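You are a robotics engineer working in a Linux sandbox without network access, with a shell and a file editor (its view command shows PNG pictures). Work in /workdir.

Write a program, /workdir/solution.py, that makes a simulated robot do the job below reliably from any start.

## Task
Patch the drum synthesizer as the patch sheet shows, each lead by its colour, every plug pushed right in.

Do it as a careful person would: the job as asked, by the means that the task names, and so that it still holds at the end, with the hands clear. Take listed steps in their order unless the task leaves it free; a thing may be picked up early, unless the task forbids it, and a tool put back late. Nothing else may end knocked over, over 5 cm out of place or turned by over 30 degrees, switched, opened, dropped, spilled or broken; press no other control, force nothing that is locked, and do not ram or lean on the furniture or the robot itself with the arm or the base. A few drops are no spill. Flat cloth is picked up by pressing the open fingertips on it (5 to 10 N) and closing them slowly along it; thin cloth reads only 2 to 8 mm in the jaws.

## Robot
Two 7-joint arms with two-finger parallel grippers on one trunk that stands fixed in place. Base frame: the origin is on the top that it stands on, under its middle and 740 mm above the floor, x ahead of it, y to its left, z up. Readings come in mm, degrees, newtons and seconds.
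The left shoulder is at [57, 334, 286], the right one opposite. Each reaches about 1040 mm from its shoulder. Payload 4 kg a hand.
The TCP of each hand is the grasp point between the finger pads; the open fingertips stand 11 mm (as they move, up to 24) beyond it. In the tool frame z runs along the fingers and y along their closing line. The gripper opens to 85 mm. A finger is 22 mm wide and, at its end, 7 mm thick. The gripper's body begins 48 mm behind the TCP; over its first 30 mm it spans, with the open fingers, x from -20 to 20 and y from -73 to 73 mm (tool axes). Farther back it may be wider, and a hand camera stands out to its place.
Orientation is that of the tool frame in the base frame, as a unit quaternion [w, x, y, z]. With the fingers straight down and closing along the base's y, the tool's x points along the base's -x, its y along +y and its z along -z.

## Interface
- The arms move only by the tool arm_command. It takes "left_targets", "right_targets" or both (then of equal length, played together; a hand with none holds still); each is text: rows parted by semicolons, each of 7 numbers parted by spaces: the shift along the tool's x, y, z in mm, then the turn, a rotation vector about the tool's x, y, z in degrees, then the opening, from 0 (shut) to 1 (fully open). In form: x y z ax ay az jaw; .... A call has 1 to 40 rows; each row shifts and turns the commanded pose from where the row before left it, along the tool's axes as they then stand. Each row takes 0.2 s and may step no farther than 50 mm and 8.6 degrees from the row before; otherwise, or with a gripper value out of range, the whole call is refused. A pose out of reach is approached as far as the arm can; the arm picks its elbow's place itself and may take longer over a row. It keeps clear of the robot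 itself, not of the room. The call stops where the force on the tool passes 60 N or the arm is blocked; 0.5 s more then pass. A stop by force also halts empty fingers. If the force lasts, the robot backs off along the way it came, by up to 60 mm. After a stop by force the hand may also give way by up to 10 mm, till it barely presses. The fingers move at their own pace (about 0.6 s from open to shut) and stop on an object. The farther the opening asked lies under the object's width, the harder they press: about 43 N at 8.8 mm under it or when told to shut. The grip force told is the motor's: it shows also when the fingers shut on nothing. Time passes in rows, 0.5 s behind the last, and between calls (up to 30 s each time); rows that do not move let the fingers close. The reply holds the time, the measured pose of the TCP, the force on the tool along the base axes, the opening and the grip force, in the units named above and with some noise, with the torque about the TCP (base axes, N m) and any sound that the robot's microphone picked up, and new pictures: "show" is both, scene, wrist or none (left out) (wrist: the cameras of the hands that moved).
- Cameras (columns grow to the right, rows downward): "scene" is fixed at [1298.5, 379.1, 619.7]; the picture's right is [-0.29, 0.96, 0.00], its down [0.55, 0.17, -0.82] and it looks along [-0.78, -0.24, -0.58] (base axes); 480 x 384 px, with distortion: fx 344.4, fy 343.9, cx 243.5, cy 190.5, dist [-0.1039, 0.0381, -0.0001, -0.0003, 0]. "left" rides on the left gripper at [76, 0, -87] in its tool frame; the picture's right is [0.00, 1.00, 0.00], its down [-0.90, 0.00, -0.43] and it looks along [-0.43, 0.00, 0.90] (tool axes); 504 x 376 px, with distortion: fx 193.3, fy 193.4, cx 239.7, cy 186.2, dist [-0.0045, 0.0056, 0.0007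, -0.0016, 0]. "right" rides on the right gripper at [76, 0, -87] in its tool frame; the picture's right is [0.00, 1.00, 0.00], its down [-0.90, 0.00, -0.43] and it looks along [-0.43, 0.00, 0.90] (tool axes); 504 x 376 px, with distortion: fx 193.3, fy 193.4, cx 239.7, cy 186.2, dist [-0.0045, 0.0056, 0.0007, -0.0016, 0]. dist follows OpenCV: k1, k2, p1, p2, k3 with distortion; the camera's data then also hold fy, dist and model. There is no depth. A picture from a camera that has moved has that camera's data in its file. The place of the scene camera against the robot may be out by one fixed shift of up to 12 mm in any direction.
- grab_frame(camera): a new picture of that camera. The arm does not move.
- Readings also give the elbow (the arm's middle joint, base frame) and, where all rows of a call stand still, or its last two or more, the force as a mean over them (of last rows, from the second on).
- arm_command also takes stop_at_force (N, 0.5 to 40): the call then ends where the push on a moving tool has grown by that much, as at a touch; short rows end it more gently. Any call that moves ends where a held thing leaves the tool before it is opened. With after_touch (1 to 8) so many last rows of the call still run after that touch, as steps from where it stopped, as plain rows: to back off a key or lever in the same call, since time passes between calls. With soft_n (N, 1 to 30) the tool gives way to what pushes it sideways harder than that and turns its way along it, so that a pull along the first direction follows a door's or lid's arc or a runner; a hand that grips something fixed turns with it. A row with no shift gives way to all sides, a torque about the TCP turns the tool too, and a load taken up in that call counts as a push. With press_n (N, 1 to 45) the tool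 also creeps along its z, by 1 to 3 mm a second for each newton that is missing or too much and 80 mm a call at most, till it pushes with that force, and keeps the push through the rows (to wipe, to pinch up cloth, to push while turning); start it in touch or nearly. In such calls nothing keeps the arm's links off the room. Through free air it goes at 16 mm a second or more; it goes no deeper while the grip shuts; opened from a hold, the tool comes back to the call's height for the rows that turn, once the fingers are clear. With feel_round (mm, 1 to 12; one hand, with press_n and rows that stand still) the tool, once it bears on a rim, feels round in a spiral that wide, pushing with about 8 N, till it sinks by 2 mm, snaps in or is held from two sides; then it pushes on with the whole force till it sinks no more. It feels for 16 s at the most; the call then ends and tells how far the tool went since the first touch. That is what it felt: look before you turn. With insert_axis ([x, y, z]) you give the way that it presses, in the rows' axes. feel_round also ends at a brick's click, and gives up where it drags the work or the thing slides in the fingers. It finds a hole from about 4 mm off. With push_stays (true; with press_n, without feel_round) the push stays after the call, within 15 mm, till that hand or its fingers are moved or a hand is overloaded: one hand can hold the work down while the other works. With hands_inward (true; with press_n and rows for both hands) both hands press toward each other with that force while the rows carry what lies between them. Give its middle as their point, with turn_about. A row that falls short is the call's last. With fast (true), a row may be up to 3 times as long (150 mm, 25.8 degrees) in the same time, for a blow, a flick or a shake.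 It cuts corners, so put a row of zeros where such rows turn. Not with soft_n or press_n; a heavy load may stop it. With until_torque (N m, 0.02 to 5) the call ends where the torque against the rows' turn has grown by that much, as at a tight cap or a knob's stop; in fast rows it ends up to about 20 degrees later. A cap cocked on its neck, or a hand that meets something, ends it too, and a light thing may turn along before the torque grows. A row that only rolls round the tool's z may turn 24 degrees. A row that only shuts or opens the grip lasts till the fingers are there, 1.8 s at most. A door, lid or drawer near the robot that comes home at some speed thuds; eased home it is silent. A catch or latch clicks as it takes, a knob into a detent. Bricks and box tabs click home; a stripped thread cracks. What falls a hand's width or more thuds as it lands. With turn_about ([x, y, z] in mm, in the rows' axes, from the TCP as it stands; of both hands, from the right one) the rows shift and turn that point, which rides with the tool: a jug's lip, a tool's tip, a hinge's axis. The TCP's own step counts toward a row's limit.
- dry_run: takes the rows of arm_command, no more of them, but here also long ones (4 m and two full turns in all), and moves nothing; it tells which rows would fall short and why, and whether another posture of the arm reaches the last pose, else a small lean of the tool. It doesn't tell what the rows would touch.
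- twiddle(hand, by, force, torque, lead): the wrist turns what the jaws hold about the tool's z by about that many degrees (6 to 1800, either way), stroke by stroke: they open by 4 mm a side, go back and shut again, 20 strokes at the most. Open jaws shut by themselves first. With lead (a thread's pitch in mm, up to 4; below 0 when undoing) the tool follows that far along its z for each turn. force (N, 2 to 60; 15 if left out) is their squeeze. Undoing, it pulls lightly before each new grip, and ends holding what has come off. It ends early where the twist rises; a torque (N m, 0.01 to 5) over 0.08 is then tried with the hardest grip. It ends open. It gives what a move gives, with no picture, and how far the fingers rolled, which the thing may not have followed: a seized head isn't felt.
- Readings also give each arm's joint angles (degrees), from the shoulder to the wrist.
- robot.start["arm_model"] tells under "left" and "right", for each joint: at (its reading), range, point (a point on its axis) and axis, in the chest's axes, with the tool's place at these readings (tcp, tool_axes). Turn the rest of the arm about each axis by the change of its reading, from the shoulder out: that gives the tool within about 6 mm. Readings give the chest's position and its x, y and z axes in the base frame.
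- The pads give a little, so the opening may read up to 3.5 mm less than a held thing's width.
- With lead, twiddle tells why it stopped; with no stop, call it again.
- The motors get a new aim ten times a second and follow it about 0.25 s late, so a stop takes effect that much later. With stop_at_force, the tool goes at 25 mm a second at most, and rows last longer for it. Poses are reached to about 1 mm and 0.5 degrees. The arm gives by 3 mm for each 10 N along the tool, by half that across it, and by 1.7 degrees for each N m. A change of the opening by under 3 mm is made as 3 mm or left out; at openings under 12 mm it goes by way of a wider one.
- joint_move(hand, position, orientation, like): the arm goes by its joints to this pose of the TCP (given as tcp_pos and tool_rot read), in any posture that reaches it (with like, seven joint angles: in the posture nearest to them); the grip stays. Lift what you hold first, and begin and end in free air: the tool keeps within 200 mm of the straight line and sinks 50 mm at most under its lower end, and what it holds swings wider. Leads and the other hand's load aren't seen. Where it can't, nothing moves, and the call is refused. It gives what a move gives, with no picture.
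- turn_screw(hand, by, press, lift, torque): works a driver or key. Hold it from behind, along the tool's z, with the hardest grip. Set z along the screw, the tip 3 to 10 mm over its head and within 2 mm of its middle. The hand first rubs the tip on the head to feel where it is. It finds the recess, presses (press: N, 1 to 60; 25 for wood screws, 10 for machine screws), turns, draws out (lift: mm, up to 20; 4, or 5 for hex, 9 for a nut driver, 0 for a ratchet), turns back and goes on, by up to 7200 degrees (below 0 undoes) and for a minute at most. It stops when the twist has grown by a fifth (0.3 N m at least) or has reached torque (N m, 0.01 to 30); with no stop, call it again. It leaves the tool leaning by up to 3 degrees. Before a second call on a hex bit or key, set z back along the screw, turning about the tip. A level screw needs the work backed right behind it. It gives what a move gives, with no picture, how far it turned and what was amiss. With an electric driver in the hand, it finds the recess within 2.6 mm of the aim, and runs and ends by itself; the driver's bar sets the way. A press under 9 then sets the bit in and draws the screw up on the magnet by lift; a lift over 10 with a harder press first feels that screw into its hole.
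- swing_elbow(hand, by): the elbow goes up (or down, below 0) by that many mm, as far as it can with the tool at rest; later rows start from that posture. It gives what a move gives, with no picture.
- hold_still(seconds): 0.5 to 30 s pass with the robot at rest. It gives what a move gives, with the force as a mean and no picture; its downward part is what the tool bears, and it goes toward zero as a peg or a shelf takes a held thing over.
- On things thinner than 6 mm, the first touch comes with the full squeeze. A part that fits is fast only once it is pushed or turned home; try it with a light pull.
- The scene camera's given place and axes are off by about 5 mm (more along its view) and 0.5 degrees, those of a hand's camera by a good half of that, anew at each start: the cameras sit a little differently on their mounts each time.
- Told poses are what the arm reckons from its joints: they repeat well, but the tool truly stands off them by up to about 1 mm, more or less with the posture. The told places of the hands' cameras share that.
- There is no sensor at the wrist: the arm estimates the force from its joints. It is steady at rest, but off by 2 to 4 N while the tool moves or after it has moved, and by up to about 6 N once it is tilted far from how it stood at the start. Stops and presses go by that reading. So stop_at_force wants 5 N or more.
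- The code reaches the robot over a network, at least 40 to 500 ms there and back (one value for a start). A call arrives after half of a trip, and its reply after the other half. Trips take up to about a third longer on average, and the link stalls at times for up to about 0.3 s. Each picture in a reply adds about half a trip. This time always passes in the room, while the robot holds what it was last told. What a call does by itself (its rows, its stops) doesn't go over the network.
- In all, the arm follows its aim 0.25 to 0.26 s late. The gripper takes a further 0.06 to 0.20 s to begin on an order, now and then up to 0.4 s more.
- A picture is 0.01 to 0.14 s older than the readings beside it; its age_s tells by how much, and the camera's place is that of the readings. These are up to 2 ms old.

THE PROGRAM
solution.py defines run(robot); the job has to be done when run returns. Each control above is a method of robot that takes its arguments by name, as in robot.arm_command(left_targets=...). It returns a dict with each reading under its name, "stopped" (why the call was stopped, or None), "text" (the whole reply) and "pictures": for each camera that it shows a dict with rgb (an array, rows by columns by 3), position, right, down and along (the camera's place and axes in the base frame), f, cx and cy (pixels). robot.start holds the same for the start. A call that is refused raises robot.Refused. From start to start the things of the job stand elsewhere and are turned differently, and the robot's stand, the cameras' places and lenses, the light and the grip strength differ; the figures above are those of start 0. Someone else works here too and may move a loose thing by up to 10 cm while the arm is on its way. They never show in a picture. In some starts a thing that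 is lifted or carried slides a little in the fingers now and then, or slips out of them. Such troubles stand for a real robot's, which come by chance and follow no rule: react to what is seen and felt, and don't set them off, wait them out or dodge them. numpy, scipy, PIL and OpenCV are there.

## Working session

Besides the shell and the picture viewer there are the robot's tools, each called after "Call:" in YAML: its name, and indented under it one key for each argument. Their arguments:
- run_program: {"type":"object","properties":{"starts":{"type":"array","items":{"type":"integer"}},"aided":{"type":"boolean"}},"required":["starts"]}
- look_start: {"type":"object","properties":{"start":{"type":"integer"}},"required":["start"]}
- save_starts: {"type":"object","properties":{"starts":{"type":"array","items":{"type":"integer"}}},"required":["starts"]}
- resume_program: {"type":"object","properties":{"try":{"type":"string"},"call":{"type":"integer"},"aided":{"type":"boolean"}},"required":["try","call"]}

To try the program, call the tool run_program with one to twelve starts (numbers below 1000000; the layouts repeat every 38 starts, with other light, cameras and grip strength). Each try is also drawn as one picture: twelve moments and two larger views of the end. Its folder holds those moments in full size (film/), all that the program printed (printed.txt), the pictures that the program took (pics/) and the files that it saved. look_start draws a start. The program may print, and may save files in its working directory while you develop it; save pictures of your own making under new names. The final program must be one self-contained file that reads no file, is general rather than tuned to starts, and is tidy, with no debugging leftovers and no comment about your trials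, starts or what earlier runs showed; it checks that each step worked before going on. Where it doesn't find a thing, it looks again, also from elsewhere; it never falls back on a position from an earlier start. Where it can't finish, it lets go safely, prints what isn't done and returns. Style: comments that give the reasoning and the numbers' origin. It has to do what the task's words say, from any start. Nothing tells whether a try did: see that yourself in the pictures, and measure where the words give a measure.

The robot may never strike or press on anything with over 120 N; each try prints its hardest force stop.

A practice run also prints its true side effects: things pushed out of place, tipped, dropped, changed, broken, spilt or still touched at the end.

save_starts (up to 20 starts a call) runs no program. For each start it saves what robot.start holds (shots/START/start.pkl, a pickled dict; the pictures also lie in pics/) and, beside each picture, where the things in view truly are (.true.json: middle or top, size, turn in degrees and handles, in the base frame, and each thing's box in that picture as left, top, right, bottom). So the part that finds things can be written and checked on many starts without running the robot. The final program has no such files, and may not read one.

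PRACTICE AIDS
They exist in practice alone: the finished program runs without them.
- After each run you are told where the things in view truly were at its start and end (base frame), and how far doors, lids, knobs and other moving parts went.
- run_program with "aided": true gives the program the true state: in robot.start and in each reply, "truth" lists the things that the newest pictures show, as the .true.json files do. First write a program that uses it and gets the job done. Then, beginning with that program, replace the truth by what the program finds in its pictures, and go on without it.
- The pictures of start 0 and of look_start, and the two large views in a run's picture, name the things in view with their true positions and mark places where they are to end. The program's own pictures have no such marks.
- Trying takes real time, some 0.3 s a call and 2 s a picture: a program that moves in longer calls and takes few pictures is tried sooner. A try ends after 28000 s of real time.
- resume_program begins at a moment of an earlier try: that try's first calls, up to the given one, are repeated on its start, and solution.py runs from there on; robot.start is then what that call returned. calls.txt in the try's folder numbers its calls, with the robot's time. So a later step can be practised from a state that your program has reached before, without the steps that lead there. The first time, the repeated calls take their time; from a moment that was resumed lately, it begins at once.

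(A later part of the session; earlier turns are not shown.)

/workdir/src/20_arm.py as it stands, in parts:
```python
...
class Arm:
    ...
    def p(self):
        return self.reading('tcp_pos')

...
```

```bash
cd /workdir && cat src/20_arm.py src/30_panel.py dev/s1.py dev/rec.py
```

```text
# ---------------------------------------------------------------------------
# The arms
# ---------------------------------------------------------------------------

FULL_OPENING = 85.0


class Arm:
    """One arm: its readings, its moves and a model to plan them with."""

    def __init__(self, robot, name, readings):
        self.robot, self.name, self.readings = robot, name, readings
        model = robot.start['arm_model'][name]
        chest, axes = np.array(readings['chest position']), np.array(readings['chest axes'])
        self.at, self.range = np.array(model['at']), np.array(model['range'])
        self.points = chest + np.array(model['point']) @ axes
        self.axes = unit(np.array(model['axis']) @ axes)
        self.tcp = chest + np.array(model['tcp']) @ axes
        self.tool_axes = (np.array(model['tool_axes']) @ axes).T
        self.shoulder = self.points[1]
        self.opening = min(self.width, FULL_OPENING)
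        self.mount = np.zeros(6)
        self.heard = ''

    def reading(self, what):
        return np.array(self.readings[f'{self.name}_{what}'], float)

    @property
    def p(self):
        return self.reading('tcp_pos')

    @property
    def R(self):
        return Rotation.from_quat(self.reading('tool_rot'), scalar_first=True).as_matrix()

    @property
    def joints(self):
        return self.reading('joint angles')

    @property
    def width(self):
        return float(self.reading('gripper_width'))

    @property
    def force(self):
        return self.reading('force')

    @property
    def pose(self):
        R = self.R
        yaw = wrap(yaw_of(R[:, 1]) + 90)
        return Pose(self.p, yaw, np.degrees(np.arctan2(R[2, 0], -R[2, 2])))

    def parts(self):
        return [self.p + part @ self.R.T for part in hand_parts(min(self.width, FULL_OPENING))]

    # ----- the model -----

    def chain(self, joints):
        """Joint places and axes, the TCP and the tool's axes at these angles."""
        R, shift = np.eye(3), np.zeros(3)
        points, axes = np.empty((7, 3)), np.empty((7, 3))
        for i in range(7):
            points[i], axes[i] = R @ self.points[i] + shift, R @ self.axes[i]
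            R = R @ turn(self.axes[i] * (joints[i] - self.at[i]))
            shift = points[i] - R @ self.points[i]
        return points, axes, R @ self.tcp + shift, R @ self.tool_axes

    def follow(self, poses, joints):
        """The joint angles along a traced path, or None where it can't be followed.

        Like the arm itself it takes the least motion, and spends the spare
        joint on keeping the elbow high and the joints off their ends.
        """
        out = []
        low, high = self.range.T
        middle, half = (low + high) / 2, (high - low) / 2
        for pose in poses:
            R = pose.R
            for step in range(12):
                points, axes, tcp, tool = self.chain(joints)
                # A radian of turn is weighed like 200 mm of shift.
                miss = np.r_[pose.p - tcp, cv2.Rodrigues(R @ tool.T)[0][:, 0] * 200]
                if step > 1 and np.linalg.norm(miss) < 1.5:
                    break
                J = np.vstack([np.cross(axes, tcp - points).T, axes.T * 200])
                inverse = J.T @ np.linalg.inv(J @ J.T + 100 * np.eye(6))
                change = np.degrees(inverse @ miss)
                if step < 2:
                    wish = -6 * ((joints - middle) / half) ** 9
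                    wish[:3] += np.cross(axes[:3], points[3] - points[:3])[:, 2] * 0.01
                    change += wish - inverse @ (J @ wish)
                joints = np.clip(joints + np.clip(change, -15, 15), low + 4, high - 4)
            else:
                return None
            out.append(joints)
        return out

    # ----- moves -----

    def call(self, rows, **options):
        """Sends rows; tells why the call stopped, if it did."""
        self.heard = ''
        for first in range(0, len(rows), 40):
            text = ';'.join(' '.join(f'{v:.3f}' for v in (*row, self.opening / FULL_OPENING))
                            for row in rows[first:first + 40])
            self.readings.update(self.robot.arm_command(**{f'{self.name}_targets': text}, **options))
            self.heard += ' '.join(line for line in self.readings['text'].splitlines()
                                   if line.startswith('heard'))
            if self.readings['stopped']:
                return self.readings['stopped']
        return None

    def rows_along(self, poses):
        p, R, rows = self.p, self.R, []
        for pose in poses:
            rows.append(np.r_[(pose.p - p) @ R, turn_between(R, pose.R)])
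            p, R = pose.p, pose.R
        return rows

    def path_to(self, poses):
        """The poses led by the present one, whose yaw is unwound to meet the first."""
        here = self.pose
        return [here._replace(yaw=poses[0].yaw + wrap(here.yaw - poses[0].yaw)), *poses]

    def go(self, *poses, step=35.0, swing=7.0, **options):
        """Moves through poses and comes to rest; tells why it stopped, if it did."""
        rows = self.rows_along(trace(self.path_to(poses), step, swing))
        return self.call(rows + [np.zeros(6)], **options)

    def shift(self, by, step=35.0, **options):
        """Shifts the commanded pose, which under load is not the measured one."""
        n = int(np.ceil(np.linalg.norm(by) / step))
        return self.call([np.r_[by @ self.R / n, 0, 0, 0]] * n + [np.zeros(6)] * 2, **options)

    def set_fingers(self, opening):
        self.opening = opening
        self.call([np.zeros(6)])

    def picture(self):
        reply = self.robot.grab_frame(camera=self.name)
        self.readings.update(reply)
        view = View(self.name, reply['pictures'][self.name])
        view.correct(self.mount)
        view.hide(self.parts())
        return view


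# ---------------------------------------------------------------------------
# The synthesizer and its patch sheet. Both carry the same drawing; its sizes
# were measured in calibrated pictures. On the drawing u runs to the right and
# v to the front, from the first jack of the first module.
# ---------------------------------------------------------------------------

JACK_PITCH = np.array([56.0, 46.0])
JACKS = list(itertools.product(range(4), range(4)))     # (module, row)
KNOB_V = -47.0
PANEL_Z = 59.0                                          # a 48 mm case on an 11 mm board
BOARD_Z = 11.0
DRAWING_MIDDLE = np.array([84.0, 48.0])
MODULE_COLOURS = np.array([(238, 220, 178), (172, 190, 190), (235, 186, 146), (186, 196, 138)], np.float32)
SHEET_SCALE = 1.08
SHEET_LEAN = 27.0
SHEET_EDGES = ((-46.0, -108.0), (374.0, 190.0))         # an A3 page, in mm from its first jack


def drawing(u, v, frame):
    """The panel's coloured modules, jacks and knobs inside a frame of one colour."""
    module = np.clip(np.round(u / JACK_PITCH[0]), 0, 3)
    row = np.clip(np.round(v / JACK_PITCH[1]), 0, 3)
    du = u - module * JACK_PITCH[0]
    image = MODULE_COLOURS[module.astype(int)]
    image[np.hypot(du, v - row * JACK_PITCH[1]) < 5.5] = 70
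    image[np.hypot(du, v - KNOB_V) < 10.5] = 50
    off = np.maximum(np.abs(u - DRAWING_MIDDLE[0]) - 112, np.abs(v - DRAWING_MIDDLE[1]) - 116)
    image[off > 0] = 50
    image[off > 6] = frame
    return image, (off < 11).astype(np.float32)


def tints(rgb):
    """Log brightness and two log colour ratios: a cast only shifts these."""
    r, g, b = np.moveaxis(np.log(rgb + 12.0), -1, 0)
    return np.stack([(r + g + b) / 6, (r - b) * 2, (g - (r + b) / 2) * 4], -1).astype(np.float32)


def likeness(image, template, mask):
    """Normalised correlation of a masked colour template at every place."""
    n = mask.sum()
    template = (template - np.tensordot(mask, template, 2) / n) * mask[..., None]
    power = cv2.matchTemplate((image * image).sum(2), mask, cv2.TM_CCORR)
    for channel in cv2.split(image):
        power -= cv2.matchTemplate(channel, mask, cv2.TM_CCORR) ** 2 / n
    match = cv2.matchTemplate(image, template.astype(np.float32), cv2.TM_CCORR)
    return match / np.sqrt(np.maximum(power, n * 0.02) * (template ** 2).sum())


def peak(scores):
    """The highest value and its column and row, to a fraction of a cell."""
    j, i = np.unravel_index(scores.argmax(), scores.shape)
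    place = np.array([i, j], float)
    for k, line in enumerate((scores[j, max(i - 1, 0):i + 2], scores[max(j - 1, 0):j + 2, i])):
        if len(line) == 3:
            place[k] += (line[0] - line[2]) / (2 * (line[0] + line[2] - 2 * line[1]) - 1e-9)
    return scores[j, i], place


class Panel:
    """Where the synthesizer stands."""

    def __init__(self, origin, yaw):
        self.origin, self.yaw = np.array(origin, float), yaw
        self.right, self.front = heading(yaw), heading(yaw - 90)

    def place(self, u, v, z=None):
        p = self.origin + u * self.right + v * self.front
        return p if z is None else np.array([p[0], p[1], z])

    def jack(self, jack):
        return self.place(*JACK_PITCH * jack)

    def local(self, points):
        """Points as u, v and the height over the table."""
        return (points - self.origin * (1, 1, 0)) @ np.array([self.right, self.front, UP]).T

    @property
    def middle(self):
        return self.place(*DRAWING_MIDDLE)


def search_panel(view, middle, reach, yaws, cell):
    """Looks for the panel in a top view of its plane; gives a score and a Panel."""
    n = int(175 / cell)
    span = np.arange(-int(reach / cell) - n, int(reach / cell) + n + 1) * cell
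    grid = plane_grid(np.array([*middle[:2], PANEL_Z]), heading(0), heading(90), span, span)
    image = tints(view.sample(view.rgb, grid))
    seen = view.sample(view.seen, grid) > 0.5
    if not seen.any():
        return 0.0, None
    image[~seen] = image[seen].mean(0)
    offsets = plane_grid(np.zeros(3), heading(0), heading(90), *[np.arange(-n, n + 1) * cell] * 2)
    best = 0.0, None
    for yaw in yaws:
        right, front = heading(yaw), heading(yaw - 90)
        template, mask = drawing(offsets @ right + DRAWING_MIDDLE[0], offsets @ front + DRAWING_MIDDLE[1], 50)
        score, place = peak(likeness(image, tints(cv2.GaussianBlur(template, (0, 0), 0.8)), mask))
        if score > best[0]:
            centre = grid[n, n] + np.r_[place * cell, 0]
            best = score, Panel(centre - DRAWING_MIDDLE[0] * right - DRAWING_MIDDLE[1] * front, yaw)
    return best


def spot_jacks(view, panel, reach):
    """The pixels of the empty jacks that lie within reach of where they should."""
    cell, half = 0.5, 10.0
    span = np.arange(-half - reach, half + reach + cell / 2, cell)
    grey = view.rgb.mean(2)
    found = {}
    for jack in JACKS:
        centre = panel.jack(jack)
        grid = plane_grid(centre, panel.right, panel.front, span, span)
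        n = int(round(reach / cell))
        if view.sample(view.seen, grid[n:-n, n:-n]).min() < 0.5:
            continue
        # A 7 mm hole in a grey 15 mm ring, blurred as the camera's pixels blur it.
        r = np.hypot(*np.meshgrid(span[n:-n], span[n:-n]))
        ring = np.select([r < 3.5, r < 7.5], [0.0, 0.55], 1.0).astype(np.float32)
        pixels = view.project([centre, centre + panel.right, centre + panel.front])
        blur = np.clip(0.8 / cell / np.linalg.norm(pixels[1:] - pixels[0], axis=1), 0.7, 6)
        ring = cv2.GaussianBlur(ring, (0, 0), blur[0], sigmaY=blur[1])
        score, place = peak(cv2.matchTemplate(view.sample(grey, grid), ring, cv2.TM_CCOEFF_NORMED))
        du, dv = place * cell - reach
        if score > 0.85 and max(abs(du), abs(dv)) < reach - cell:
            found[jack] = view.project(centre + du * panel.right + dv * panel.front)
    return found


def adjust(panel, sightings, names):
    """Fits the panel's pose and the cameras' mounts to the jacks seen in views.

    The mounts are told to about 2.5 mm and 0.3 degrees, and a jack is found to
    about 0.3 pixels. Gives the panel, the mounts and the rms miss in pixels.
    """
    spread = np.tile([2.0, 2.0, 2.0, 0.3, 0.3, 0.3], len(names))

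    def misses(x):
        trial, mounts = Panel(x[:3], x[3]), dict(zip(names, x[4:].reshape(-1, 6)))
        out = []
        for view, jacks in sightings:
            view.correct(mounts[view.name])
            out.append((view.project([trial.jack(j) for j in jacks]) - list(jacks.values())).ravel() / 0.3)
        return np.concatenate(out + [x[4:] / spread, [(x[2] - PANEL_Z) / 0.5]])

    x = least_squares(misses, np.r_[panel.origin, panel.yaw, np.zeros(len(spread))], loss='soft_l1').x
    rms = 0.3 * np.sqrt(np.mean(misses(x)[:-len(spread) - 1] ** 2))
    return Panel(x[:3], x[3]), dict(zip(names, x[4:].reshape(-1, 6))), rms


class Sheet:
    """Where the patch sheet stands: its first jack, its turn and its lean."""

    def __init__(self, origin, yaw, lean):
        self.origin, self.yaw, self.lean = np.array(origin, float), yaw, lean
        self.right = heading(yaw)
        self.down = heading(yaw - 90) * np.sin(np.radians(lean)) - UP * np.cos(np.radians(lean))
        self.normal = np.cross(self.down, self.right)

    def grid(self, us, vs):
        return plane_grid(self.origin, self.right * SHEET_SCALE, self.down * SHEET_SCALE, us, vs)

    def distance(self, points):
        """From the page, and from the stand that fills the wedge behind it."""
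        (left, top), (right, bottom) = SHEET_EDGES
        local = (points - self.origin) @ np.array([self.right, self.down, self.normal]).T
        depth = 5 + np.clip(local[..., 1] - top, 0, None) * np.tan(np.radians(self.lean))
        local[..., 2] = np.where(local[..., 2] < 0, np.minimum(local[..., 2] + depth, 0), local[..., 2])
        return box_distance(local, (left, top, -1), (right, bottom + 20, 1))


def search_sheet(view, panel):
    """Looks for the sheet, which stands on the table behind the synthesizer."""
    cell = 4.0
    us, vs = np.arange(-44, 213, cell), np.arange(-80, 177, cell)
    template, mask = drawing(*np.meshgrid(us, vs), (225, 205, 185))
    template = tints(cv2.GaussianBlur(template, (0, 0), 0.8))
    # The dots, which differ from patch to patch, are left out of the match.
    for jack in JACKS:
        mask[np.hypot(*np.meshgrid(us - jack[0] * JACK_PITCH[0], vs - jack[1] * JACK_PITCH[1])) < 13] = 0
    image = tints(view.rgb)
    best = 0.0, None
    wide, tall = np.arange(-500, 400, cell), np.arange(-120, 217, cell)
    height = SHEET_EDGES[1][1] * np.cos(np.radians(SHEET_LEAN))
    for swing, v in itertools.product(range(-24, 25, 4), range(-400, -150, 15)):
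        sheet = Sheet(panel.place(-200, v, height), panel.yaw + swing, SHEET_LEAN)
        score, place = peak(likeness(view.sample(image, sheet.grid(wide, tall)), template, mask))
        if score > best[0]:
            du, dv = place * cell + (wide[0] - us[0], tall[0] - vs[0])
            best = score, Sheet(sheet.grid([du], [dv])[0, 0], sheet.yaw, sheet.lean)
    if best[1] is None:
        return best

    def unlike(x):
        return -likeness(view.sample(image, Sheet(x[:3], *x[3:]).grid(us, vs)), template, mask)[0, 0]

    x = np.r_[best[1].origin, best[1].yaw, best[1].lean]
    fit = minimize(unlike, x, method='Nelder-Mead', options=dict(
        initial_simplex=np.vstack([x, x + np.diag([6, 6, 6, 3, 3])]), xatol=0.2, fatol=1e-4))
    return -fit.fun, Sheet(fit.x[:3], *fit.x[3:])


def run(robot):
    rd=dict(robot.start);L=Arm(robot,'left',rd);Rr=Arm(robot,'right',rd)
    scene=View('scene',rd['pictures']['scene'])
    sc,panel=search_panel(scene,(500,0),600,range(0,360,5),4);print(sc,panel.origin,panel.yaw)
    f=panel.yaw-90;S=[]
    def look(u,v,z,yaw,pitch):
        pose=Pose.placing(CAMERA,panel.place(u,v,z),yaw,pitch)
        here=L.pose;here=here._replace(yaw=yaw+wrap(here.yaw-yaw))
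        q=L.follow(trace([here,pose]),L.joints)
        L.go(pose);print('look',L.p-pose.p,L.joints,None if q is None else q[-1]);v=L.picture();return v
    v=look(20,60,330,f-100,8)
    sc,panel=search_panel(v,panel.middle,50,panel.yaw+np.arange(-8,8.1,1),2);print(sc,panel.origin,panel.yaw);f=panel.yaw-90
    S.append(v)
    S.append(look(84,60,260,f-50,15))
    S.append(look(84,30,250,f+30,25))
    look(330,-60,270,f,15);look(330,-120,270,f,25)
    S.append(look(84,90,270,f,0))
    look(-150,110,270,f,10);look(-200,60,240,f,25)
    vs=look(-110,100,330,f,-45)
    print('sheet',[(s,t.origin,panel.local(t.origin),t.yaw-panel.yaw,t.lean) for s,t in (search_sheet(vs,panel),search_sheet(scene,panel))])
    post=Pose.placing(CAMERA,np.array([715,-90,230.]) if panel.yaw<60 else np.array([715,50,230.]),95,75)
    Rr.set_fingers(85);Rr.go(post.moved(heading(95)*-80),post);print('post',Rr.p-post.p,Rr.joints);S.append(Rr.picture())
    for reach in (7,3):
        si=[(v,spot_jacks(v,panel,reach)) for v in S];print([len(j) for v,j in si]);si=[x for x in si if x[1]]
        panel,m,rms=adjust(panel,si,['left','right']);print(panel.origin,panel.yaw,m,rms)
    print(robot.dry_run(left_targets='0 0 100 0 0 0 1;500 0 0 0 0 0 1'))


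import pickle as _pk, time as _tm, traceback as _tb
class _Rec:
    def __init__(s,robot):
        s._r=robot;s.start=robot.start;s.Refused=robot.Refused;s._f=open('log.pkl','wb');s._put('start',{},robot.start);s.n=0
    def _put(s,n,k,r): _pk.dump((n,k,r),s._f);s._f.flush()
    def __getattr__(s,n):
        f=getattr(s._r,n)
        def g(**k):
            s.n+=1
            try: r=f(**k)
            except s.Refused as e: s._put(n,k,{'refused':str(e)});raise
            s._put(n,k,r);return r
        return g
_run=run
def run(robot):
    np.set_printoptions(precision=1,suppress=True,linewidth=170)
    t=_tm.time();c=_tm.process_time();_run(_Rec(robot));print('real time %.0f cpu %.0f'%(_tm.time()-t,_tm.process_time()-c))
```

```bash
cd /workdir && for s in 0 19 4 10; do echo "== $s"; cut -c1-400 runs/007_start$s/printed.txt; done
```

```text
== 0
0.57543993 [487.8 115.4  59. ] 45
look [ 0.1 -0.6  0.4] [ -0.1  50.5 -46.2  54.6  26.1  88.8 109.1] [  1.   49.4 -42.4  54.9  23.4  87.9 110.8]
0.60206306 [495.7 122.8  59. ] 47.0
look [1.  1.9 0.8] [-14.5  46.1 -38.3  77.7  13.6  60.7  73.4] [-12.2  44.9 -33.6  77.9   9.4  60.2  76. ]
look [ 0.  -1.7 -0. ] [ 24.2  25.8   5.5 115.4   2.4  14.4  -8.9] [ 24.7  25.7   6.7 115.8  -0.9  13.8  -5.6]
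look [-0.2  0.7 -0.7] [-30.9  42.1 -24.2  77.4   4.3  54.8  54.4] [-30.5  42.  -23.5  77.4   3.6  54.7  54.9]
look [ 0.5 -0.2  0.7] [-46.6  41.6 -33.8  88.1  -1.4  44.3  66.1] [-45.4  41.1 -31.5  88.   -3.6  44.5  67.8]
look [-0.5 -0.7 -0.5] [  6.7  37.  -18.1  79.8  12.   65.3  16.6] [  7.8  36.6 -15.9  79.9  10.4  64.9  17.9]
look [-0.  -0.1  0.9] [ 31.   29.6 -18.3  96.4  13.3  45.7 -12.1] [ 31.7  29.6 -17.3  96.3  12.6  45.7 -11.2]
look [1.2 0.5 0.2] [ 48.7  25.5  -3.4 119.2  25.1  11.8 -31.9] [ 48.5  25.3  -3.8 119.3  25.7  11.7 -32.5]
look [ -6.1 -16.5 -34.3] [ 42.   46.5   2.3  48.4   0.  117.7   3.1] None
sheet [(np.float64(0.7931846380233765), array([ 93.3, 115.7, 166.2]), array([-279.6, -289.5,  166.2]), np.float64(-5.365289287741696), np.float64(28.788405921573865)), (np.float64(0.6715630292892456), array([101. , 116.6, 178.8]), array([-273.7, -284.5,  178.8]), np.float64(-6.323847741277646), np.float64(30.279752035439955))]
post [0.4 0.2 0.5] [159.7 -94.6  98.3  46.9  10.1  66.9  93.9]
[16, 16, 14, 16, 15]
[496.  123.3  62.1] 46.94750704289218 {'left': array([ 0.8,  0.2, -2.8, -0.2, -0.1,  0.4]), 'right': array([-2.7, -2.1,  0.1, -0. , -0.1, -0.1])} 0.16899839660539678
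[16, 16, 14, 16, 15]
[496.  123.3  62.1] 46.948750039498194 {'left': array([ 0.7,  0.2, -2.8, -0.2, -0.1,  0.4]), 'right': array([-2.7, -2.1,  0.1, -0. , -0.1, -0.1])} 0.1682662180629231
{'stopped': None, 'text': 'left hand would fall short: row 2 (row 2: joint 6 at its end (1 is at the shoulder); short by 301.0 mm and 2.0 degrees; no clear posture reaches the last pose from here)', 'left hand would fall short': 'row 2 (row 2: joint 6 at its end (1 is at the shoulder); short by 301.0 mm and 2.0 degrees; no clear posture reaches the last pose from here)', 'truth': [{'name': 'synth 
real time 32 cpu 4
== 19
0.7931588 [441.8 235.9  59. ] 90
look [-21.   35.   30.9] [  36.1   64.4  113.8   89.8  -62.   117.3 -175.1] None
0.6689667 [457.1 239.7  59. ] 91.0
look [  8.4  -8.8 106.6] [  36.    64.4  113.7   90.2  -62.1  117.2 -175.5] None
look [ 31.3  46.2 122.6] [  36.2   64.4  113.7   90.6  -62.   117.1 -175.3] None
look [ 146.6 -210.4   94.3] [  35.9   64.5  113.9   91.2  -61.8  116.9 -175.7] None
look [ 184.5 -206.9   99.6] [  35.5   65.1  114.7   92.1  -62.   117.4 -175.3] None
look [14.3 36.  75.7] [  35.5   65.2  114.7   92.1  -62.   117.4 -175.8] None
look [-27.2 269.3  86.2] [  35.9   65.2  115.    93.   -62.1  116.9 -175.4] None
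look [ -6.8 319.5 127.6] [  35.9   65.3  115.1   93.3  -62.1  116.9 -175.6] None
look [ 37.2 229.9 -65.7] [  36.1   65.3  115.1   93.4  -62.   116.9 -175.6] None
sheet [(np.float64(0.16953982412815094), array([202.4, 206.6, 131. ]), array([ -28.6, -255.3,  131. ]), np.float64(-22.23183259635863), np.float64(21.337340089558815)), (np.float64(0.8416345715522766), array([ 220.4, -100.8,  185.3]), array([-336.2, -242.6,  185.3]), np.float64(0.003784641116453713), np.float64(28.590086771995793))]
post [-0.5  0.5  0.1] [  0.7  86.  -47.8  37.3 -31.2  62.4 105.4]
[16, 16, 16, 16, 13]
[460.  241.2  59.1] 90.6726596653861 {'left': array([-2.2,  1.1,  1.7, -0.1,  0.3,  0. ]), 'right': array([-0.6,  0.3,  1.4, -0.3, -0.1,  0.2])} 0.18709048831302852
[16, 16, 16, 16, 14]
[460.  241.2  59.1] 90.65323648469568 {'left': array([-2.3,  1.1,  1.7, -0.1,  0.3,  0. ]), 'right': array([-0.7,  0.5,  1.7, -0.3, -0.1,  0.2])} 0.18784977296505884
{'stopped': None, 'text': 'left hand would fall short: row 2 (row 2: joint 6, 7 at its end (1 is at the shoulder); short by 401.0 mm and 0.0 degrees; another posture of the arm reaches the last pose)', 'left hand would fall short': 'row 2 (row 2: joint 6, 7 at its end (1 is at the shoulder); short by 401.0 mm and 0.0 degrees; another posture of the arm reaches the last pose)', 'truth': [{'name': '
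real time 24 cpu 4
== 4
0.57815725 [492.3 112.3  59. ] 45
look [-0.  -0.1 -0.1] [  3.3  49.2 -37.7  53.   20.5  88.4 112.5] [  3.7  48.7 -36.   53.4  18.9  87.7 113.5]
0.65740186 [488.1 109.9  59. ] 45.0
look [ 0.7  0.2 -0.4] [ -9.3  44.2 -31.   78.2   6.9  59.7  78.3] [ -7.1  43.2 -26.9  78.2   3.7  59.8  80.4]
look [-0.1 -0.6  0.1] [ 28.3  25.5   9.1 116.2  -5.9  13.6  -0.7] [ 29.2  25.6  10.3 116.1  -8.2  13.9   1.7]
look [-0.2  0.1  0.9] [-25.3  40.8 -17.   77.6  -2.   54.7  59.1] [-25.2  40.9 -16.8  77.5  -2.2  54.8  59.2]
look [0.5 0.1 0.3] [-39.5  39.7 -24.8  87.7  -9.5  45.5  72.6] [-39.7  39.6 -24.5  88.  -10.6  45.2  73.5]
look [ 0.3 -1.2 -0.4] [ 12.6  35.9 -10.7  80.4   7.   64.2  20.7] [13.7 35.7 -8.7 80.3  5.6 64.3 21.8]
look [33.1 44.1  3.9] [ 30.3  29.2 -12.2  94.9   7.2  48.9  -0.2] [ 37.8  28.7 -10.8  96.8   7.8  45.1  -6.9]
look [84.6 64.1 45.8] [ 30.2  29.2 -12.2  94.9   7.1  48.9  -0.1] [ 53.8  25.    0.8 119.8  16.7  10.8 -23.8]
look [ 14.6  -8.4 -41.8] [ 37.1  46.2  -9.9  49.5   7.2 114.4   0.2] None
sheet [(np.float64(0.773528516292572), array([117.4,  97.3, 169.3]), array([-271. , -253.3,  169.3]), np.float64(4.2469196232527935), np.float64(30.64359950241934)), (np.float64(0.7982593178749084), array([124. ,  95.2, 169.4]), array([-267.8, -247.1,  169.4]), np.float64(3.2464307793903444), np.float64(28.287885110336966))]
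post [-335.9  -20.   201.2] [ 36.6  15.7  -7.3  82.9   2.   81.5 136. ]
[14, 16, 9, 14, 0]
[486.2 112.8  60.9] 44.95670244836987 {'left': array([ 4.3,  1.8,  3. ,  0.2,  0.1, -0.6]), 'right': array([0., 0., 0., 0., 0., 0.])} 0.23839508834247647
[14, 16, 14, 15, 0]
[486.2 112.9  60.8] 44.87074401503141 {'left': array([ 4.4,  1.7,  3. ,  0.2,  0.1, -0.5]), 'right': array([0., 0., 0., 0., 0., 0.])} 0.23569130086460438
{'stopped': None, 'text': 'left hand would fall short: row 2 (row 2: the arm would meet the other arm; short by 358.0 mm and 0.0 degrees; no clear posture reaches the last pose from here)', 'left hand would fall short': 'row 2 (row 2: the arm would meet the other arm; short by 358.0 mm and 0.0 degrees; no clear posture reaches the last pose from here)', 'truth': [{'name': 'synth lead', 'centre': [
real time 31 cpu 4
== 10
0.8049967 [496.7 149.1  59. ] 45
look [-0.5 -0.5  0.1] [168.6 -55.9 113.1  57.6  42.   93.7 105. ] [169.8 -53.3 120.   57.7  36.4  91.3 108.1]
0.7127835 [505.6 137.1  59. ] 45.0
look [ 1.1  0.6 -0.3] [154.5 -54.8 120.4  76.2  32.7  68.   64.9] [155.3 -53.1 123.5  76.8  29.8  66.4  66.6]
look [-0.2 -0.8 -0. ] [175.5 -28.1 155.6 115.1  39.7  17.4 -35.8] None
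look [-1.   1.1  1.1] [132.8 -53.9 121.6  73.9  35.7  63.3  37.5] [133.4 -54.1 122.1  73.2  35.6  63.9  38.1]
look [ 0.2 -0.4  0.2] [119.6 -55.6 115.6  84.   33.8  53.5  43.7] [119.8 -54.8 117.3  83.9  31.4  52.8  45.5]
look [-1.7  0.2  1.7] [165.7 -44.9 127.9  80.3  35.7  71.9   4.9] [167.2 -44.1 131.1  79.9  33.7  71.    6.1]
look [10.5  9.5 -1.7] [170.7 -60.2  91.4  99.9  64.8  72.8 -47.7] None
look [61.5 28.8 40.4] [170.6 -60.3  91.3  99.9  64.8  72.8 -47.7] None
Traceback (most recent call last):
  File "solution.py", line 592, in run
    t=_tm.time();c=_tm.process_time();_run(_Rec(robot));print('real time %.0f cpu %.0f'%(_tm.time()-t,_tm.process_time()-c))
                                      ~~~~^^^^^^^^^^^^^
  File "solution.py", line 566, in run
    vs=look(-110,100,330,f,-45)
  File "solution.py", line 557, in look
    L.go(pose);print('look',L.p-pose.p,L.joints,None if q is None else q[-1]);v=L.picture();return v
    ~~~~^^^^^^
  File "solution.py", line 326, in go
    return self.call(rows + [np.zeros(6)], **options)
           ~~~~~~~~~^^^^^^^^^^^^^^^^^^^^^^^^^^^^^^^^^
  File "solution.py", line 304, in call
    self.readings.update(self.robot.arm_command(**{f'{self.name}_targets': text}, **options))
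                         ~~~~~~~~~~~~~~~~~~~~~~^^^^^^^^^^^^^^^^^^^^^^^^^^^^^^^^^^^^^^^^^^^^^
  File "solution.py", line 585, in g
    try: r=f(**k)
           ~^^^^^
Refused: row 1 steps farther than a row can; nothing moved
```

```bash
cd /workdir && cat dev/show.py; cat > dev/lg.py <<'E'
import pickle
def load(path):
    out=[];f=open(path if path.endswith('.pkl') else path+'/log.pkl','rb')
    while True:
        try: out.append(pickle.load(f))
        except EOFError: break
    return out
E
cat > /tmp/a.py <<'E'
import sys;sys.path.insert(0,'dev')
from lg import *
import numpy as np
for s in (0,4,19,10):
    L=load(f'runs/007_start{s}')
    st=L[0][2]
    print('==',s,[ (t['name'],t['centre'],t.get('turn',t.get('yaw'))) for t in st['truth'] if 'lead' not in t['name']])
    print(st['left_tcp_pos'],st['right_tcp_pos'],st['left_joint angles'],st['right_joint angles'])
    for n,k,r in L[1:]:
        if n=='arm_command' and 'text' in r:
            x=[l for l in r['text'].splitlines() if 'reach' in l or 'short' in l or 'stop' in l or 'meet' in l]
            if x: print(x,r['stopped'])
print(st['truth'][0]);print([t for t in st['truth'] if 'lead' not in t['name']])
E
python /tmp/a.py | cut -c1-900; ls runs/007_start4 runs/007_start4/*/
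```

```text
import sys,pickle,cv2,numpy as np
# show.py out cols scale files...
out,cols,sc=sys.argv[1],int(sys.argv[2]),float(sys.argv[3]);ims=[]
for f in sys.argv[4:]:
    if f.endswith('.pkl'): im=pickle.load(open(f,'rb'))['pic']['rgb'][:,:,::-1].copy()
    else: im=cv2.imread(f)
    c=np.zeros((384,504,3),np.uint8)
    if im.shape[0]>384 or im.shape[1]>504:
        k=min(384/im.shape[0],504/im.shape[1]);im=cv2.resize(im,None,fx=k,fy=k,interpolation=cv2.INTER_AREA)
    c[:im.shape[0],:im.shape[1]]=im[:384,:504]
    c=cv2.resize(c,None,fx=sc,fy=sc,interpolation=cv2.INTER_CUBIC)
    cv2.putText(c,f.split('/')[-1][:-4],(5,18),0,0.55,(0,255,255),2);ims.append(c)
while len(ims)%cols: ims.append(ims[0]*0)
cv2.imwrite(out,np.vstack([np.hstack(ims[i:i+cols]) for i in range(0,len(ims),cols)]))
== 0 []
[465.5, 280.8, 367.2] [499.0, -335.6, 244.0] [-35.8, 24.5, -66.6, 79.0, 22.4, 90.6, 151.5] [131.4, -47.8, 92.2, 94.1, 48.0, 85.6, 137.0]
['left hand out of reach, approached as far as the arm can: row 9 (row 9: joint 6 at its end (1 is at the shoulder); short by 17.0 mm and 5.0 degrees)'] None
== 4 []
[444.5, 311.5, 294.2] [373.5, -45.9, 335.3] [-38.3, 19.4, -55.0, 94.4, 16.2, 74.8, 160.6] [36.6, 15.7, -7.3, 82.9, 2.0, 81.5, 136.0]
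['left hand out of reach, approached as far as the arm can: row 6 (row 6: the arm would meet the other arm; short by 21.0 mm and 1.0 degrees)'] None
['left hand out of reach, approached as far as the arm can: row 1 (row 1: the arm would meet the other arm; short by 29.0 mm and 4.0 degrees)'] None
['left hand out of reach, approached as far as the arm can: row 6 (row 6: the arm would meet the other arm; short by 6.0 mm and 2.0 degrees)'] None
['right hand out of reach, approached as far as the arm can: row 1 (row 1: the arm would meet the other arm; short by 24.0 mm and 7.0 degrees)'] None
== 19 []
[429.6, 456.7, 358.4] [499.1, -335.3, 245.0] [27.3, 15.2, 61.6, 86.6, -13.4, 86.1, -145.6] [-27.7, 26.0, -39.7, 91.5, 17.5, 68.8, 164.5]
['left hand out of reach, approached as far as the arm can: row 10 (row 10: joint 6, 7 at its end (1 is at the shoulder); short by 17.0 mm and 7.0 degrees)'] None
['left hand out of reach, approached as far as the arm can: row 1 (row 1: joint 6, 7 at its end (1 is at the shoulder); short by 8.0 mm and 6.0 degrees)'] None
['left hand out of reach, approached as far as the arm can: row 1 (row 1: joint 6, 7 at its end (1 is at the shoulder); short by 6.0 mm and 7.0 degrees)'] None
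['left hand out of reach, approached as far as the arm can: row 1 (row 1: joint 6, 7 at its end (1 is at the shoulder); short by 11.0 mm and 6.0 degrees)'] None
['left hand out of reach, approached as far as the arm can: row 1 (row 1: joint 6, 7 at its end (1 is at the shoulder); short by 12.0 mm and 6.0 degrees)'] None
['left hand out of reach, approached as far as the arm can: row 1 (row 1: joint 6, 7 at its end (1 is at the shoulder); short by 5.0 mm and 7.0 degrees)'] None
['left hand out of reach, approached as far as the arm can: row 1 (row 1: joint 6, 7 at its end (1 is at the shoulder); short by 16.0 mm and 7.0 degrees)'] None
['left hand out of reach, approached as far as the arm can: row 1 (row 1: joint 6, 7 at its end (1 is at the shoulder); short by 18.0 mm and 6.0 degrees)'] None
['left hand out of reach, approached as far as the arm can: row 1 (row 1: joint 6, 7 at its end (1 is at the shoulder); short by 12.0 mm and 6.0 degrees)'] None
== 10 []
[428.4, 335.6, 313.6] [447.3, -107.3, 296.3] [119.9, -39.3, 79.7, 97.4, 38.7, 90.7, 137.4] [6.5, 23.5, -35.0, 83.4, 13.6, 77.4, 137.8]
['left hand out of reach, approached as far as the arm can: row 1 (row 1: joint 1 at its end (1 is at the shoulder); short by 28.0 mm and 7.0 degrees)'] None
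{'name': 'synth lead', 'centre': [592.0, 485.0, 4.0], 'corners': [[527.0, 543.0, 2.0], [653.0, 378.0, 10.0], [664.0, 445.0, 8.0], [546.0, 561.0, 2.0]], 'top_z': 10.0}
[]
runs/007_start4:
calls.txt
film
film.png
log.pkl
pics
printed.txt
solution.py

runs/007_start4/film/:
00_0s.png
01_0s.png
02_7s.png
03_7s.png
04_13s.png
05_13s.png
06_19s.png
07_19s.png
08_26s.png
09_26s.png
10_27s.png
11_27s.png

runs/007_start4/pics/:
000_left.json
000_left.png
000_right.json
000_right.png
000_scene.json
000_scene.png
002_left.json
002_left.png
005_left.json
005_left.png
007_left.json
007_left.png
010_left.json
010_left.png
012_left.json
012_left.png
014_left.json
014_left.png
017_left.json
017_left.png
019_left.json
019_left.png
021_left.json
021_left.png
025_right.json
025_right.png
```

```bash
cd /workdir && cat > /tmp/a.py <<'E'
import sys;sys.path.insert(0,'dev')
from lg import *
import numpy as np
L=load(f'runs/007_start0')
for t in L[0][2]['truth']: print(t)
print(L[2][2]['text'])
print([(n,r.get('time'),[p.get('age_s') for p in r.get('pictures',{}).values()]) for n,k,r in L])
E
python /tmp/a.py | cut -c1-700; python dev/show.py v/a.png 4 0.95 runs/007_start0/pics/0[0-9][0-9]_left.png runs/007_start0/pics/02*_right.png; ls runs/007_start0/pics/*.png
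```

```text
{'name': 'synth lead', 'centre': [455.0, 479.0, 3.0], 'corners': [[382.0, 527.0, 2.0], [371.0, 499.0, 2.0], [563.0, 419.0, 7.0], [563.0, 419.0, 7.0]], 'top_z': 7.0}
{'name': 'synth lead plug', 'centre': [593.0, 407.0, 7.0], 'size': [14.0, 14.0, 68.0], 'yaw': 69.0, 'tilt': 90, 'foot_top_z': [0.0, 14.0]}
{'name': 'synth lead plug', 'centre': [564.0, 459.0, 7.0], 'size': [14.0, 14.0, 68.0], 'yaw': 69.0, 'tilt': 90, 'foot_top_z': [0.0, 14.0]}
{'name': 'synth lead', 'centre': [424.0, 43.0, 14.0], 'corners': [[369.0, 113.0, 13.0], [353.0, 93.0, 13.0], [501.0, -53.0, 18.0], [501.0, -53.0, 18.0]], 'top_z': 18.0}
{'name': 'synth lead plug', 'centre': [524.0, -75.0, 18.0], 'size': [14.0, 14.0, 68.0], 'yaw': 47.0, 'tilt': 90, 'foot_top_z': [11.0, 25.0]}
{'name': 'synth lead plug', 'centre': [517.0, -15.0, 18.0], 'size': [14.0, 14.0, 68.0], 'yaw': 47.0, 'tilt': 90, 'foot_top_z': [11.0, 25.0]}
{'name': 'synth lead', 'centre': [321.0, -66.0, 14.0], 'corners': [[265.0, 10.0, 13.0], [248.0, -11.0, 13.0], [398.0, -162.0, 18.0], [398.0, -162.0, 18.0]], 'top_z': 18.0}
{'name': 'synth lead plug', 'centre': [422.0, -184.0, 18.0], 'size': [14.0, 14.0, 68.0], 'yaw': 47.0, 'tilt': 90, 'foot_top_z': [11.0, 25.0]}
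{'name': 'synth lead plug', 'centre': [414.0, -125.0, 18.0], 'size': [14.0, 14.0, 68.0], 'yaw': 47.0, 'tilt': 90, 'foot_top_z': [11.0, 25.0]}
{'name': 'synth lead', 'centre': [372.0, -11.0, 14.0], 'corners': [[322.0, 61.0, 13.0], [303.0, 39.0, 13.0], [450.0, -107.0, 18.0], [450.0, -107.0, 18.0]], 'top_z': 18.0}
{'name': 'synth lead plug', 'centre': [473.0, -129.0, 18.0], 'size': [14.0, 14.0, 68.0], 'yaw': 47.0, 'tilt': 90, 'foot_top_z': [11.0, 25.0]}
{'name': 'synth lead plug', 'centre': [465.0, -70.0, 18.0], 'size': [14.0, 14.0, 68.0], 'yaw': 47.0, 'tilt': 90, 'foot_top_z': [11.0, 25.0]}
{'name': 'synth lead', 'centre': [690.0, 449.0, 3.0], 'corners': [[624.0, 506.0, 2.0], [611.0, 480.0, 2.0], [789.0, 375.0, 7.0], [789.0, 375.0, 7.0]], 'top_z': 7.0}
{'name': 'synth lead plug', 'centre': [817.0, 359.0, 7.0], 'size': [14.0, 14.0, 68.0], 'yaw': 61.0, 'tilt': 90, 'foot_top_z': [0.0, 14.0]}
{'name': 'synth lead plug', 'centre': [795.0, 415.0, 7.0], 'size': [14.0, 14.0, 68.0], 'yaw': 61.0, 'tilt': 90, 'foot_top_z': [0.0, 14.0]}
{'name': 'synth lead', 'centre': [269.0, -120.0, 14.0], 'corners': [[214.0, -45.0, 13.0], [197.0, -66.0, 13.0], [347.0, -217.0, 18.0], [347.0, -217.0, 18.0]], 'top_z': 18.0}
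taken
[('start', 0.0, [0.11, 0.029, 0.044]), ('arm_command', 3.5, []), ('grab_frame', None, [0.052]), ('arm_command', 6.1, []), ('grab_frame', None, [0.037]), ('arm_command', 9.4, []), ('grab_frame', None, [0.043]), ('arm_command', 12.2, []), ('grab_frame', None, [0.034]), ('arm_command', 13.4, []), ('grab_frame', None, [0.037]), ('arm_command', 16.1, []), ('grab_frame', None, [0.035]), ('arm_command', 18.3, []), ('grab_frame', None, [0.034]), ('arm_command', 19.8, []), ('grab_frame', None, [0.023]), ('arm_command', 22.6, []), ('grab_frame', None, [0.027]), ('arm_command', 25.8, []), ('arm_command', 30.6, []), ('grab_frame', None, [0.027]), ('dry_run', None, [])]
runs/007_start0/pics/000_left.png
runs/007_start0/pics/000_right.png
runs/007_start0/pics/000_scene.png
runs/007_start0/pics/002_left.png
runs/007_start0/pics/005_left.png
runs/007_start0/pics/007_left.png
runs/007_start0/pics/010_left.png
runs/007_start0/pics/012_left.png
runs/007_start0/pics/014_left.png
runs/007_start0/pics/017_left.png
runs/007_start0/pics/019_left.png
runs/007_start0/pics/021_left.png
runs/007_start0/pics/025_right.png
```

View /workdir/v/a.png

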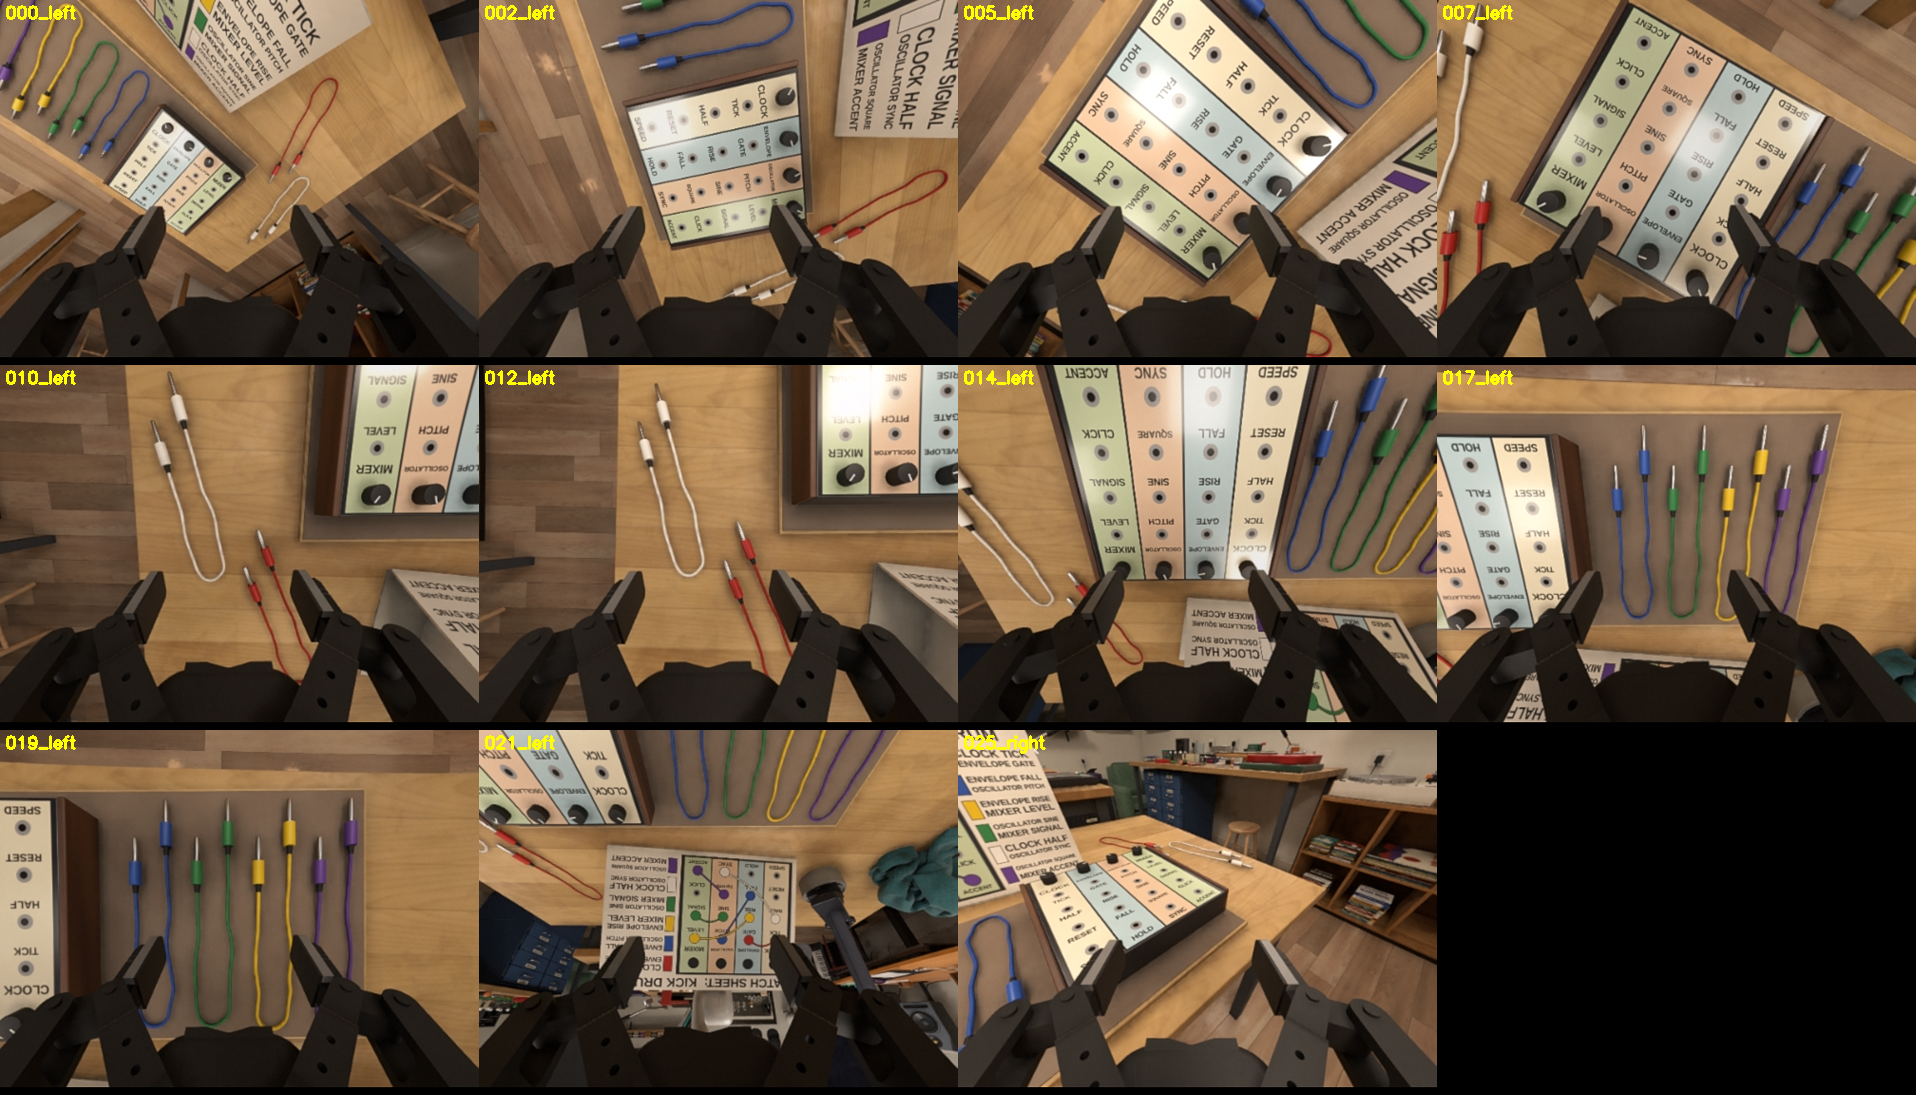

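```bash
cd /workdir && ls runs/00[3-6]_start0/ runs/00[4-6]_start0/pics | tr '\n' ' ' | cut -c1-3000; cat dev/e3.py
```

```text
runs/003_start0/: a0.pkl a1.pkl a10.pkl a10r.pkl a11.pkl a11r.pkl a2.pkl a3.pkl a4.pkl a5.pkl a6.pkl a7.pkl a7r.pkl a7s.pkl a8.pkl a8r.pkl a8s.pkl a9r.pkl calls.txt film film.png pics printed.txt solution.py  runs/004_start0/: b1a.pkl b1b.pkl b1c.pkl b1cr.pkl b1d.pkl b1dr.pkl b1e.pkl b1er.pkl b1f.pkl b1fr.pkl b1fs.pkl calls.txt film film.png pics printed.txt solution.py  runs/004_start0/pics: 000_left.json 000_left.png 000_right.json 000_right.png 000_scene.json 000_scene.png 006_left.json 006_left.png 011_left.json 011_left.png 013_left.json 013_left.png 014_right.json 014_right.png 019_left.json 019_left.png 020_right.json 020_right.png 030_left.json 030_left.png 031_right.json 031_right.png 034_left.json 034_left.png 035_right.json 035_right.png 036_scene.json 036_scene.png  runs/005_start0/: c12.pkl c16.pkl c8.pkl calls.txt cy.pkl cz.pkl film film.png pics printed.txt solution.py  runs/005_start0/pics: 031_left.json 031_left.png 037_left.json 037_left.png 043_left.json 043_left.png 050_left.json 050_left.png 052_left.json 052_left.png  runs/006_start0/: calls.txt d0.pkl d1.pkl d2.pkl film film.png pics printed.txt solution.py  runs/006_start0/pics: 077_left.json 077_left.png 082_left.json 082_left.png 085_left.json 085_left.png 
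def run(robot):
    L=Arm(robot,'left');Rr=Arm(robot,'right');L.jaw=0
    a=47.54;O=np.array([496.55,122.61,58.2]);U=flat(a);V=flat(a-90)
    J=O+U*56+V*92;tt=np.array([19.8,-.5,59.3])
    print(L.p,L.R@tt+L.p-J)
    R0=L.R
    for k in range(22):
        F=np.array(L.r['left_force']);lat=F*[1,1,0]*0.08*(np.linalg.norm(F[:2])>2)
        d=R0.T@(np.array([0,0,-2.5 if k else -8])+lat)
        L.send([[*d,0,0,0,0]]+[[0]*7]*2)
        e=L.p+L.R@tt-J
        print(k,'tip',e,'F',L.r['left_force'],L.r['left_moment'],L.r['left_gripper_width'],L.r['stopped'],L.r['text'].split('chest axes')[1][60:])
        if k in (8,12,16):L.shot('c%d'%k)
        if L.r['left_force'][2]>52 or L.r['stopped']:break
    print(L.r['text']);print(L.r.keys())
    L.shot('cz');L.grip(28);L.shot('cy')
```

```bash
cd /workdir && python dev/show.py v/a.png 3 1.3 runs/004_start0/pics/{006_left,011_left,013_left,014_right,019_left,020_right}.png runs/006_start0/pics/{077_left,082_left,085_left}.png
```

```text
(no output)
```

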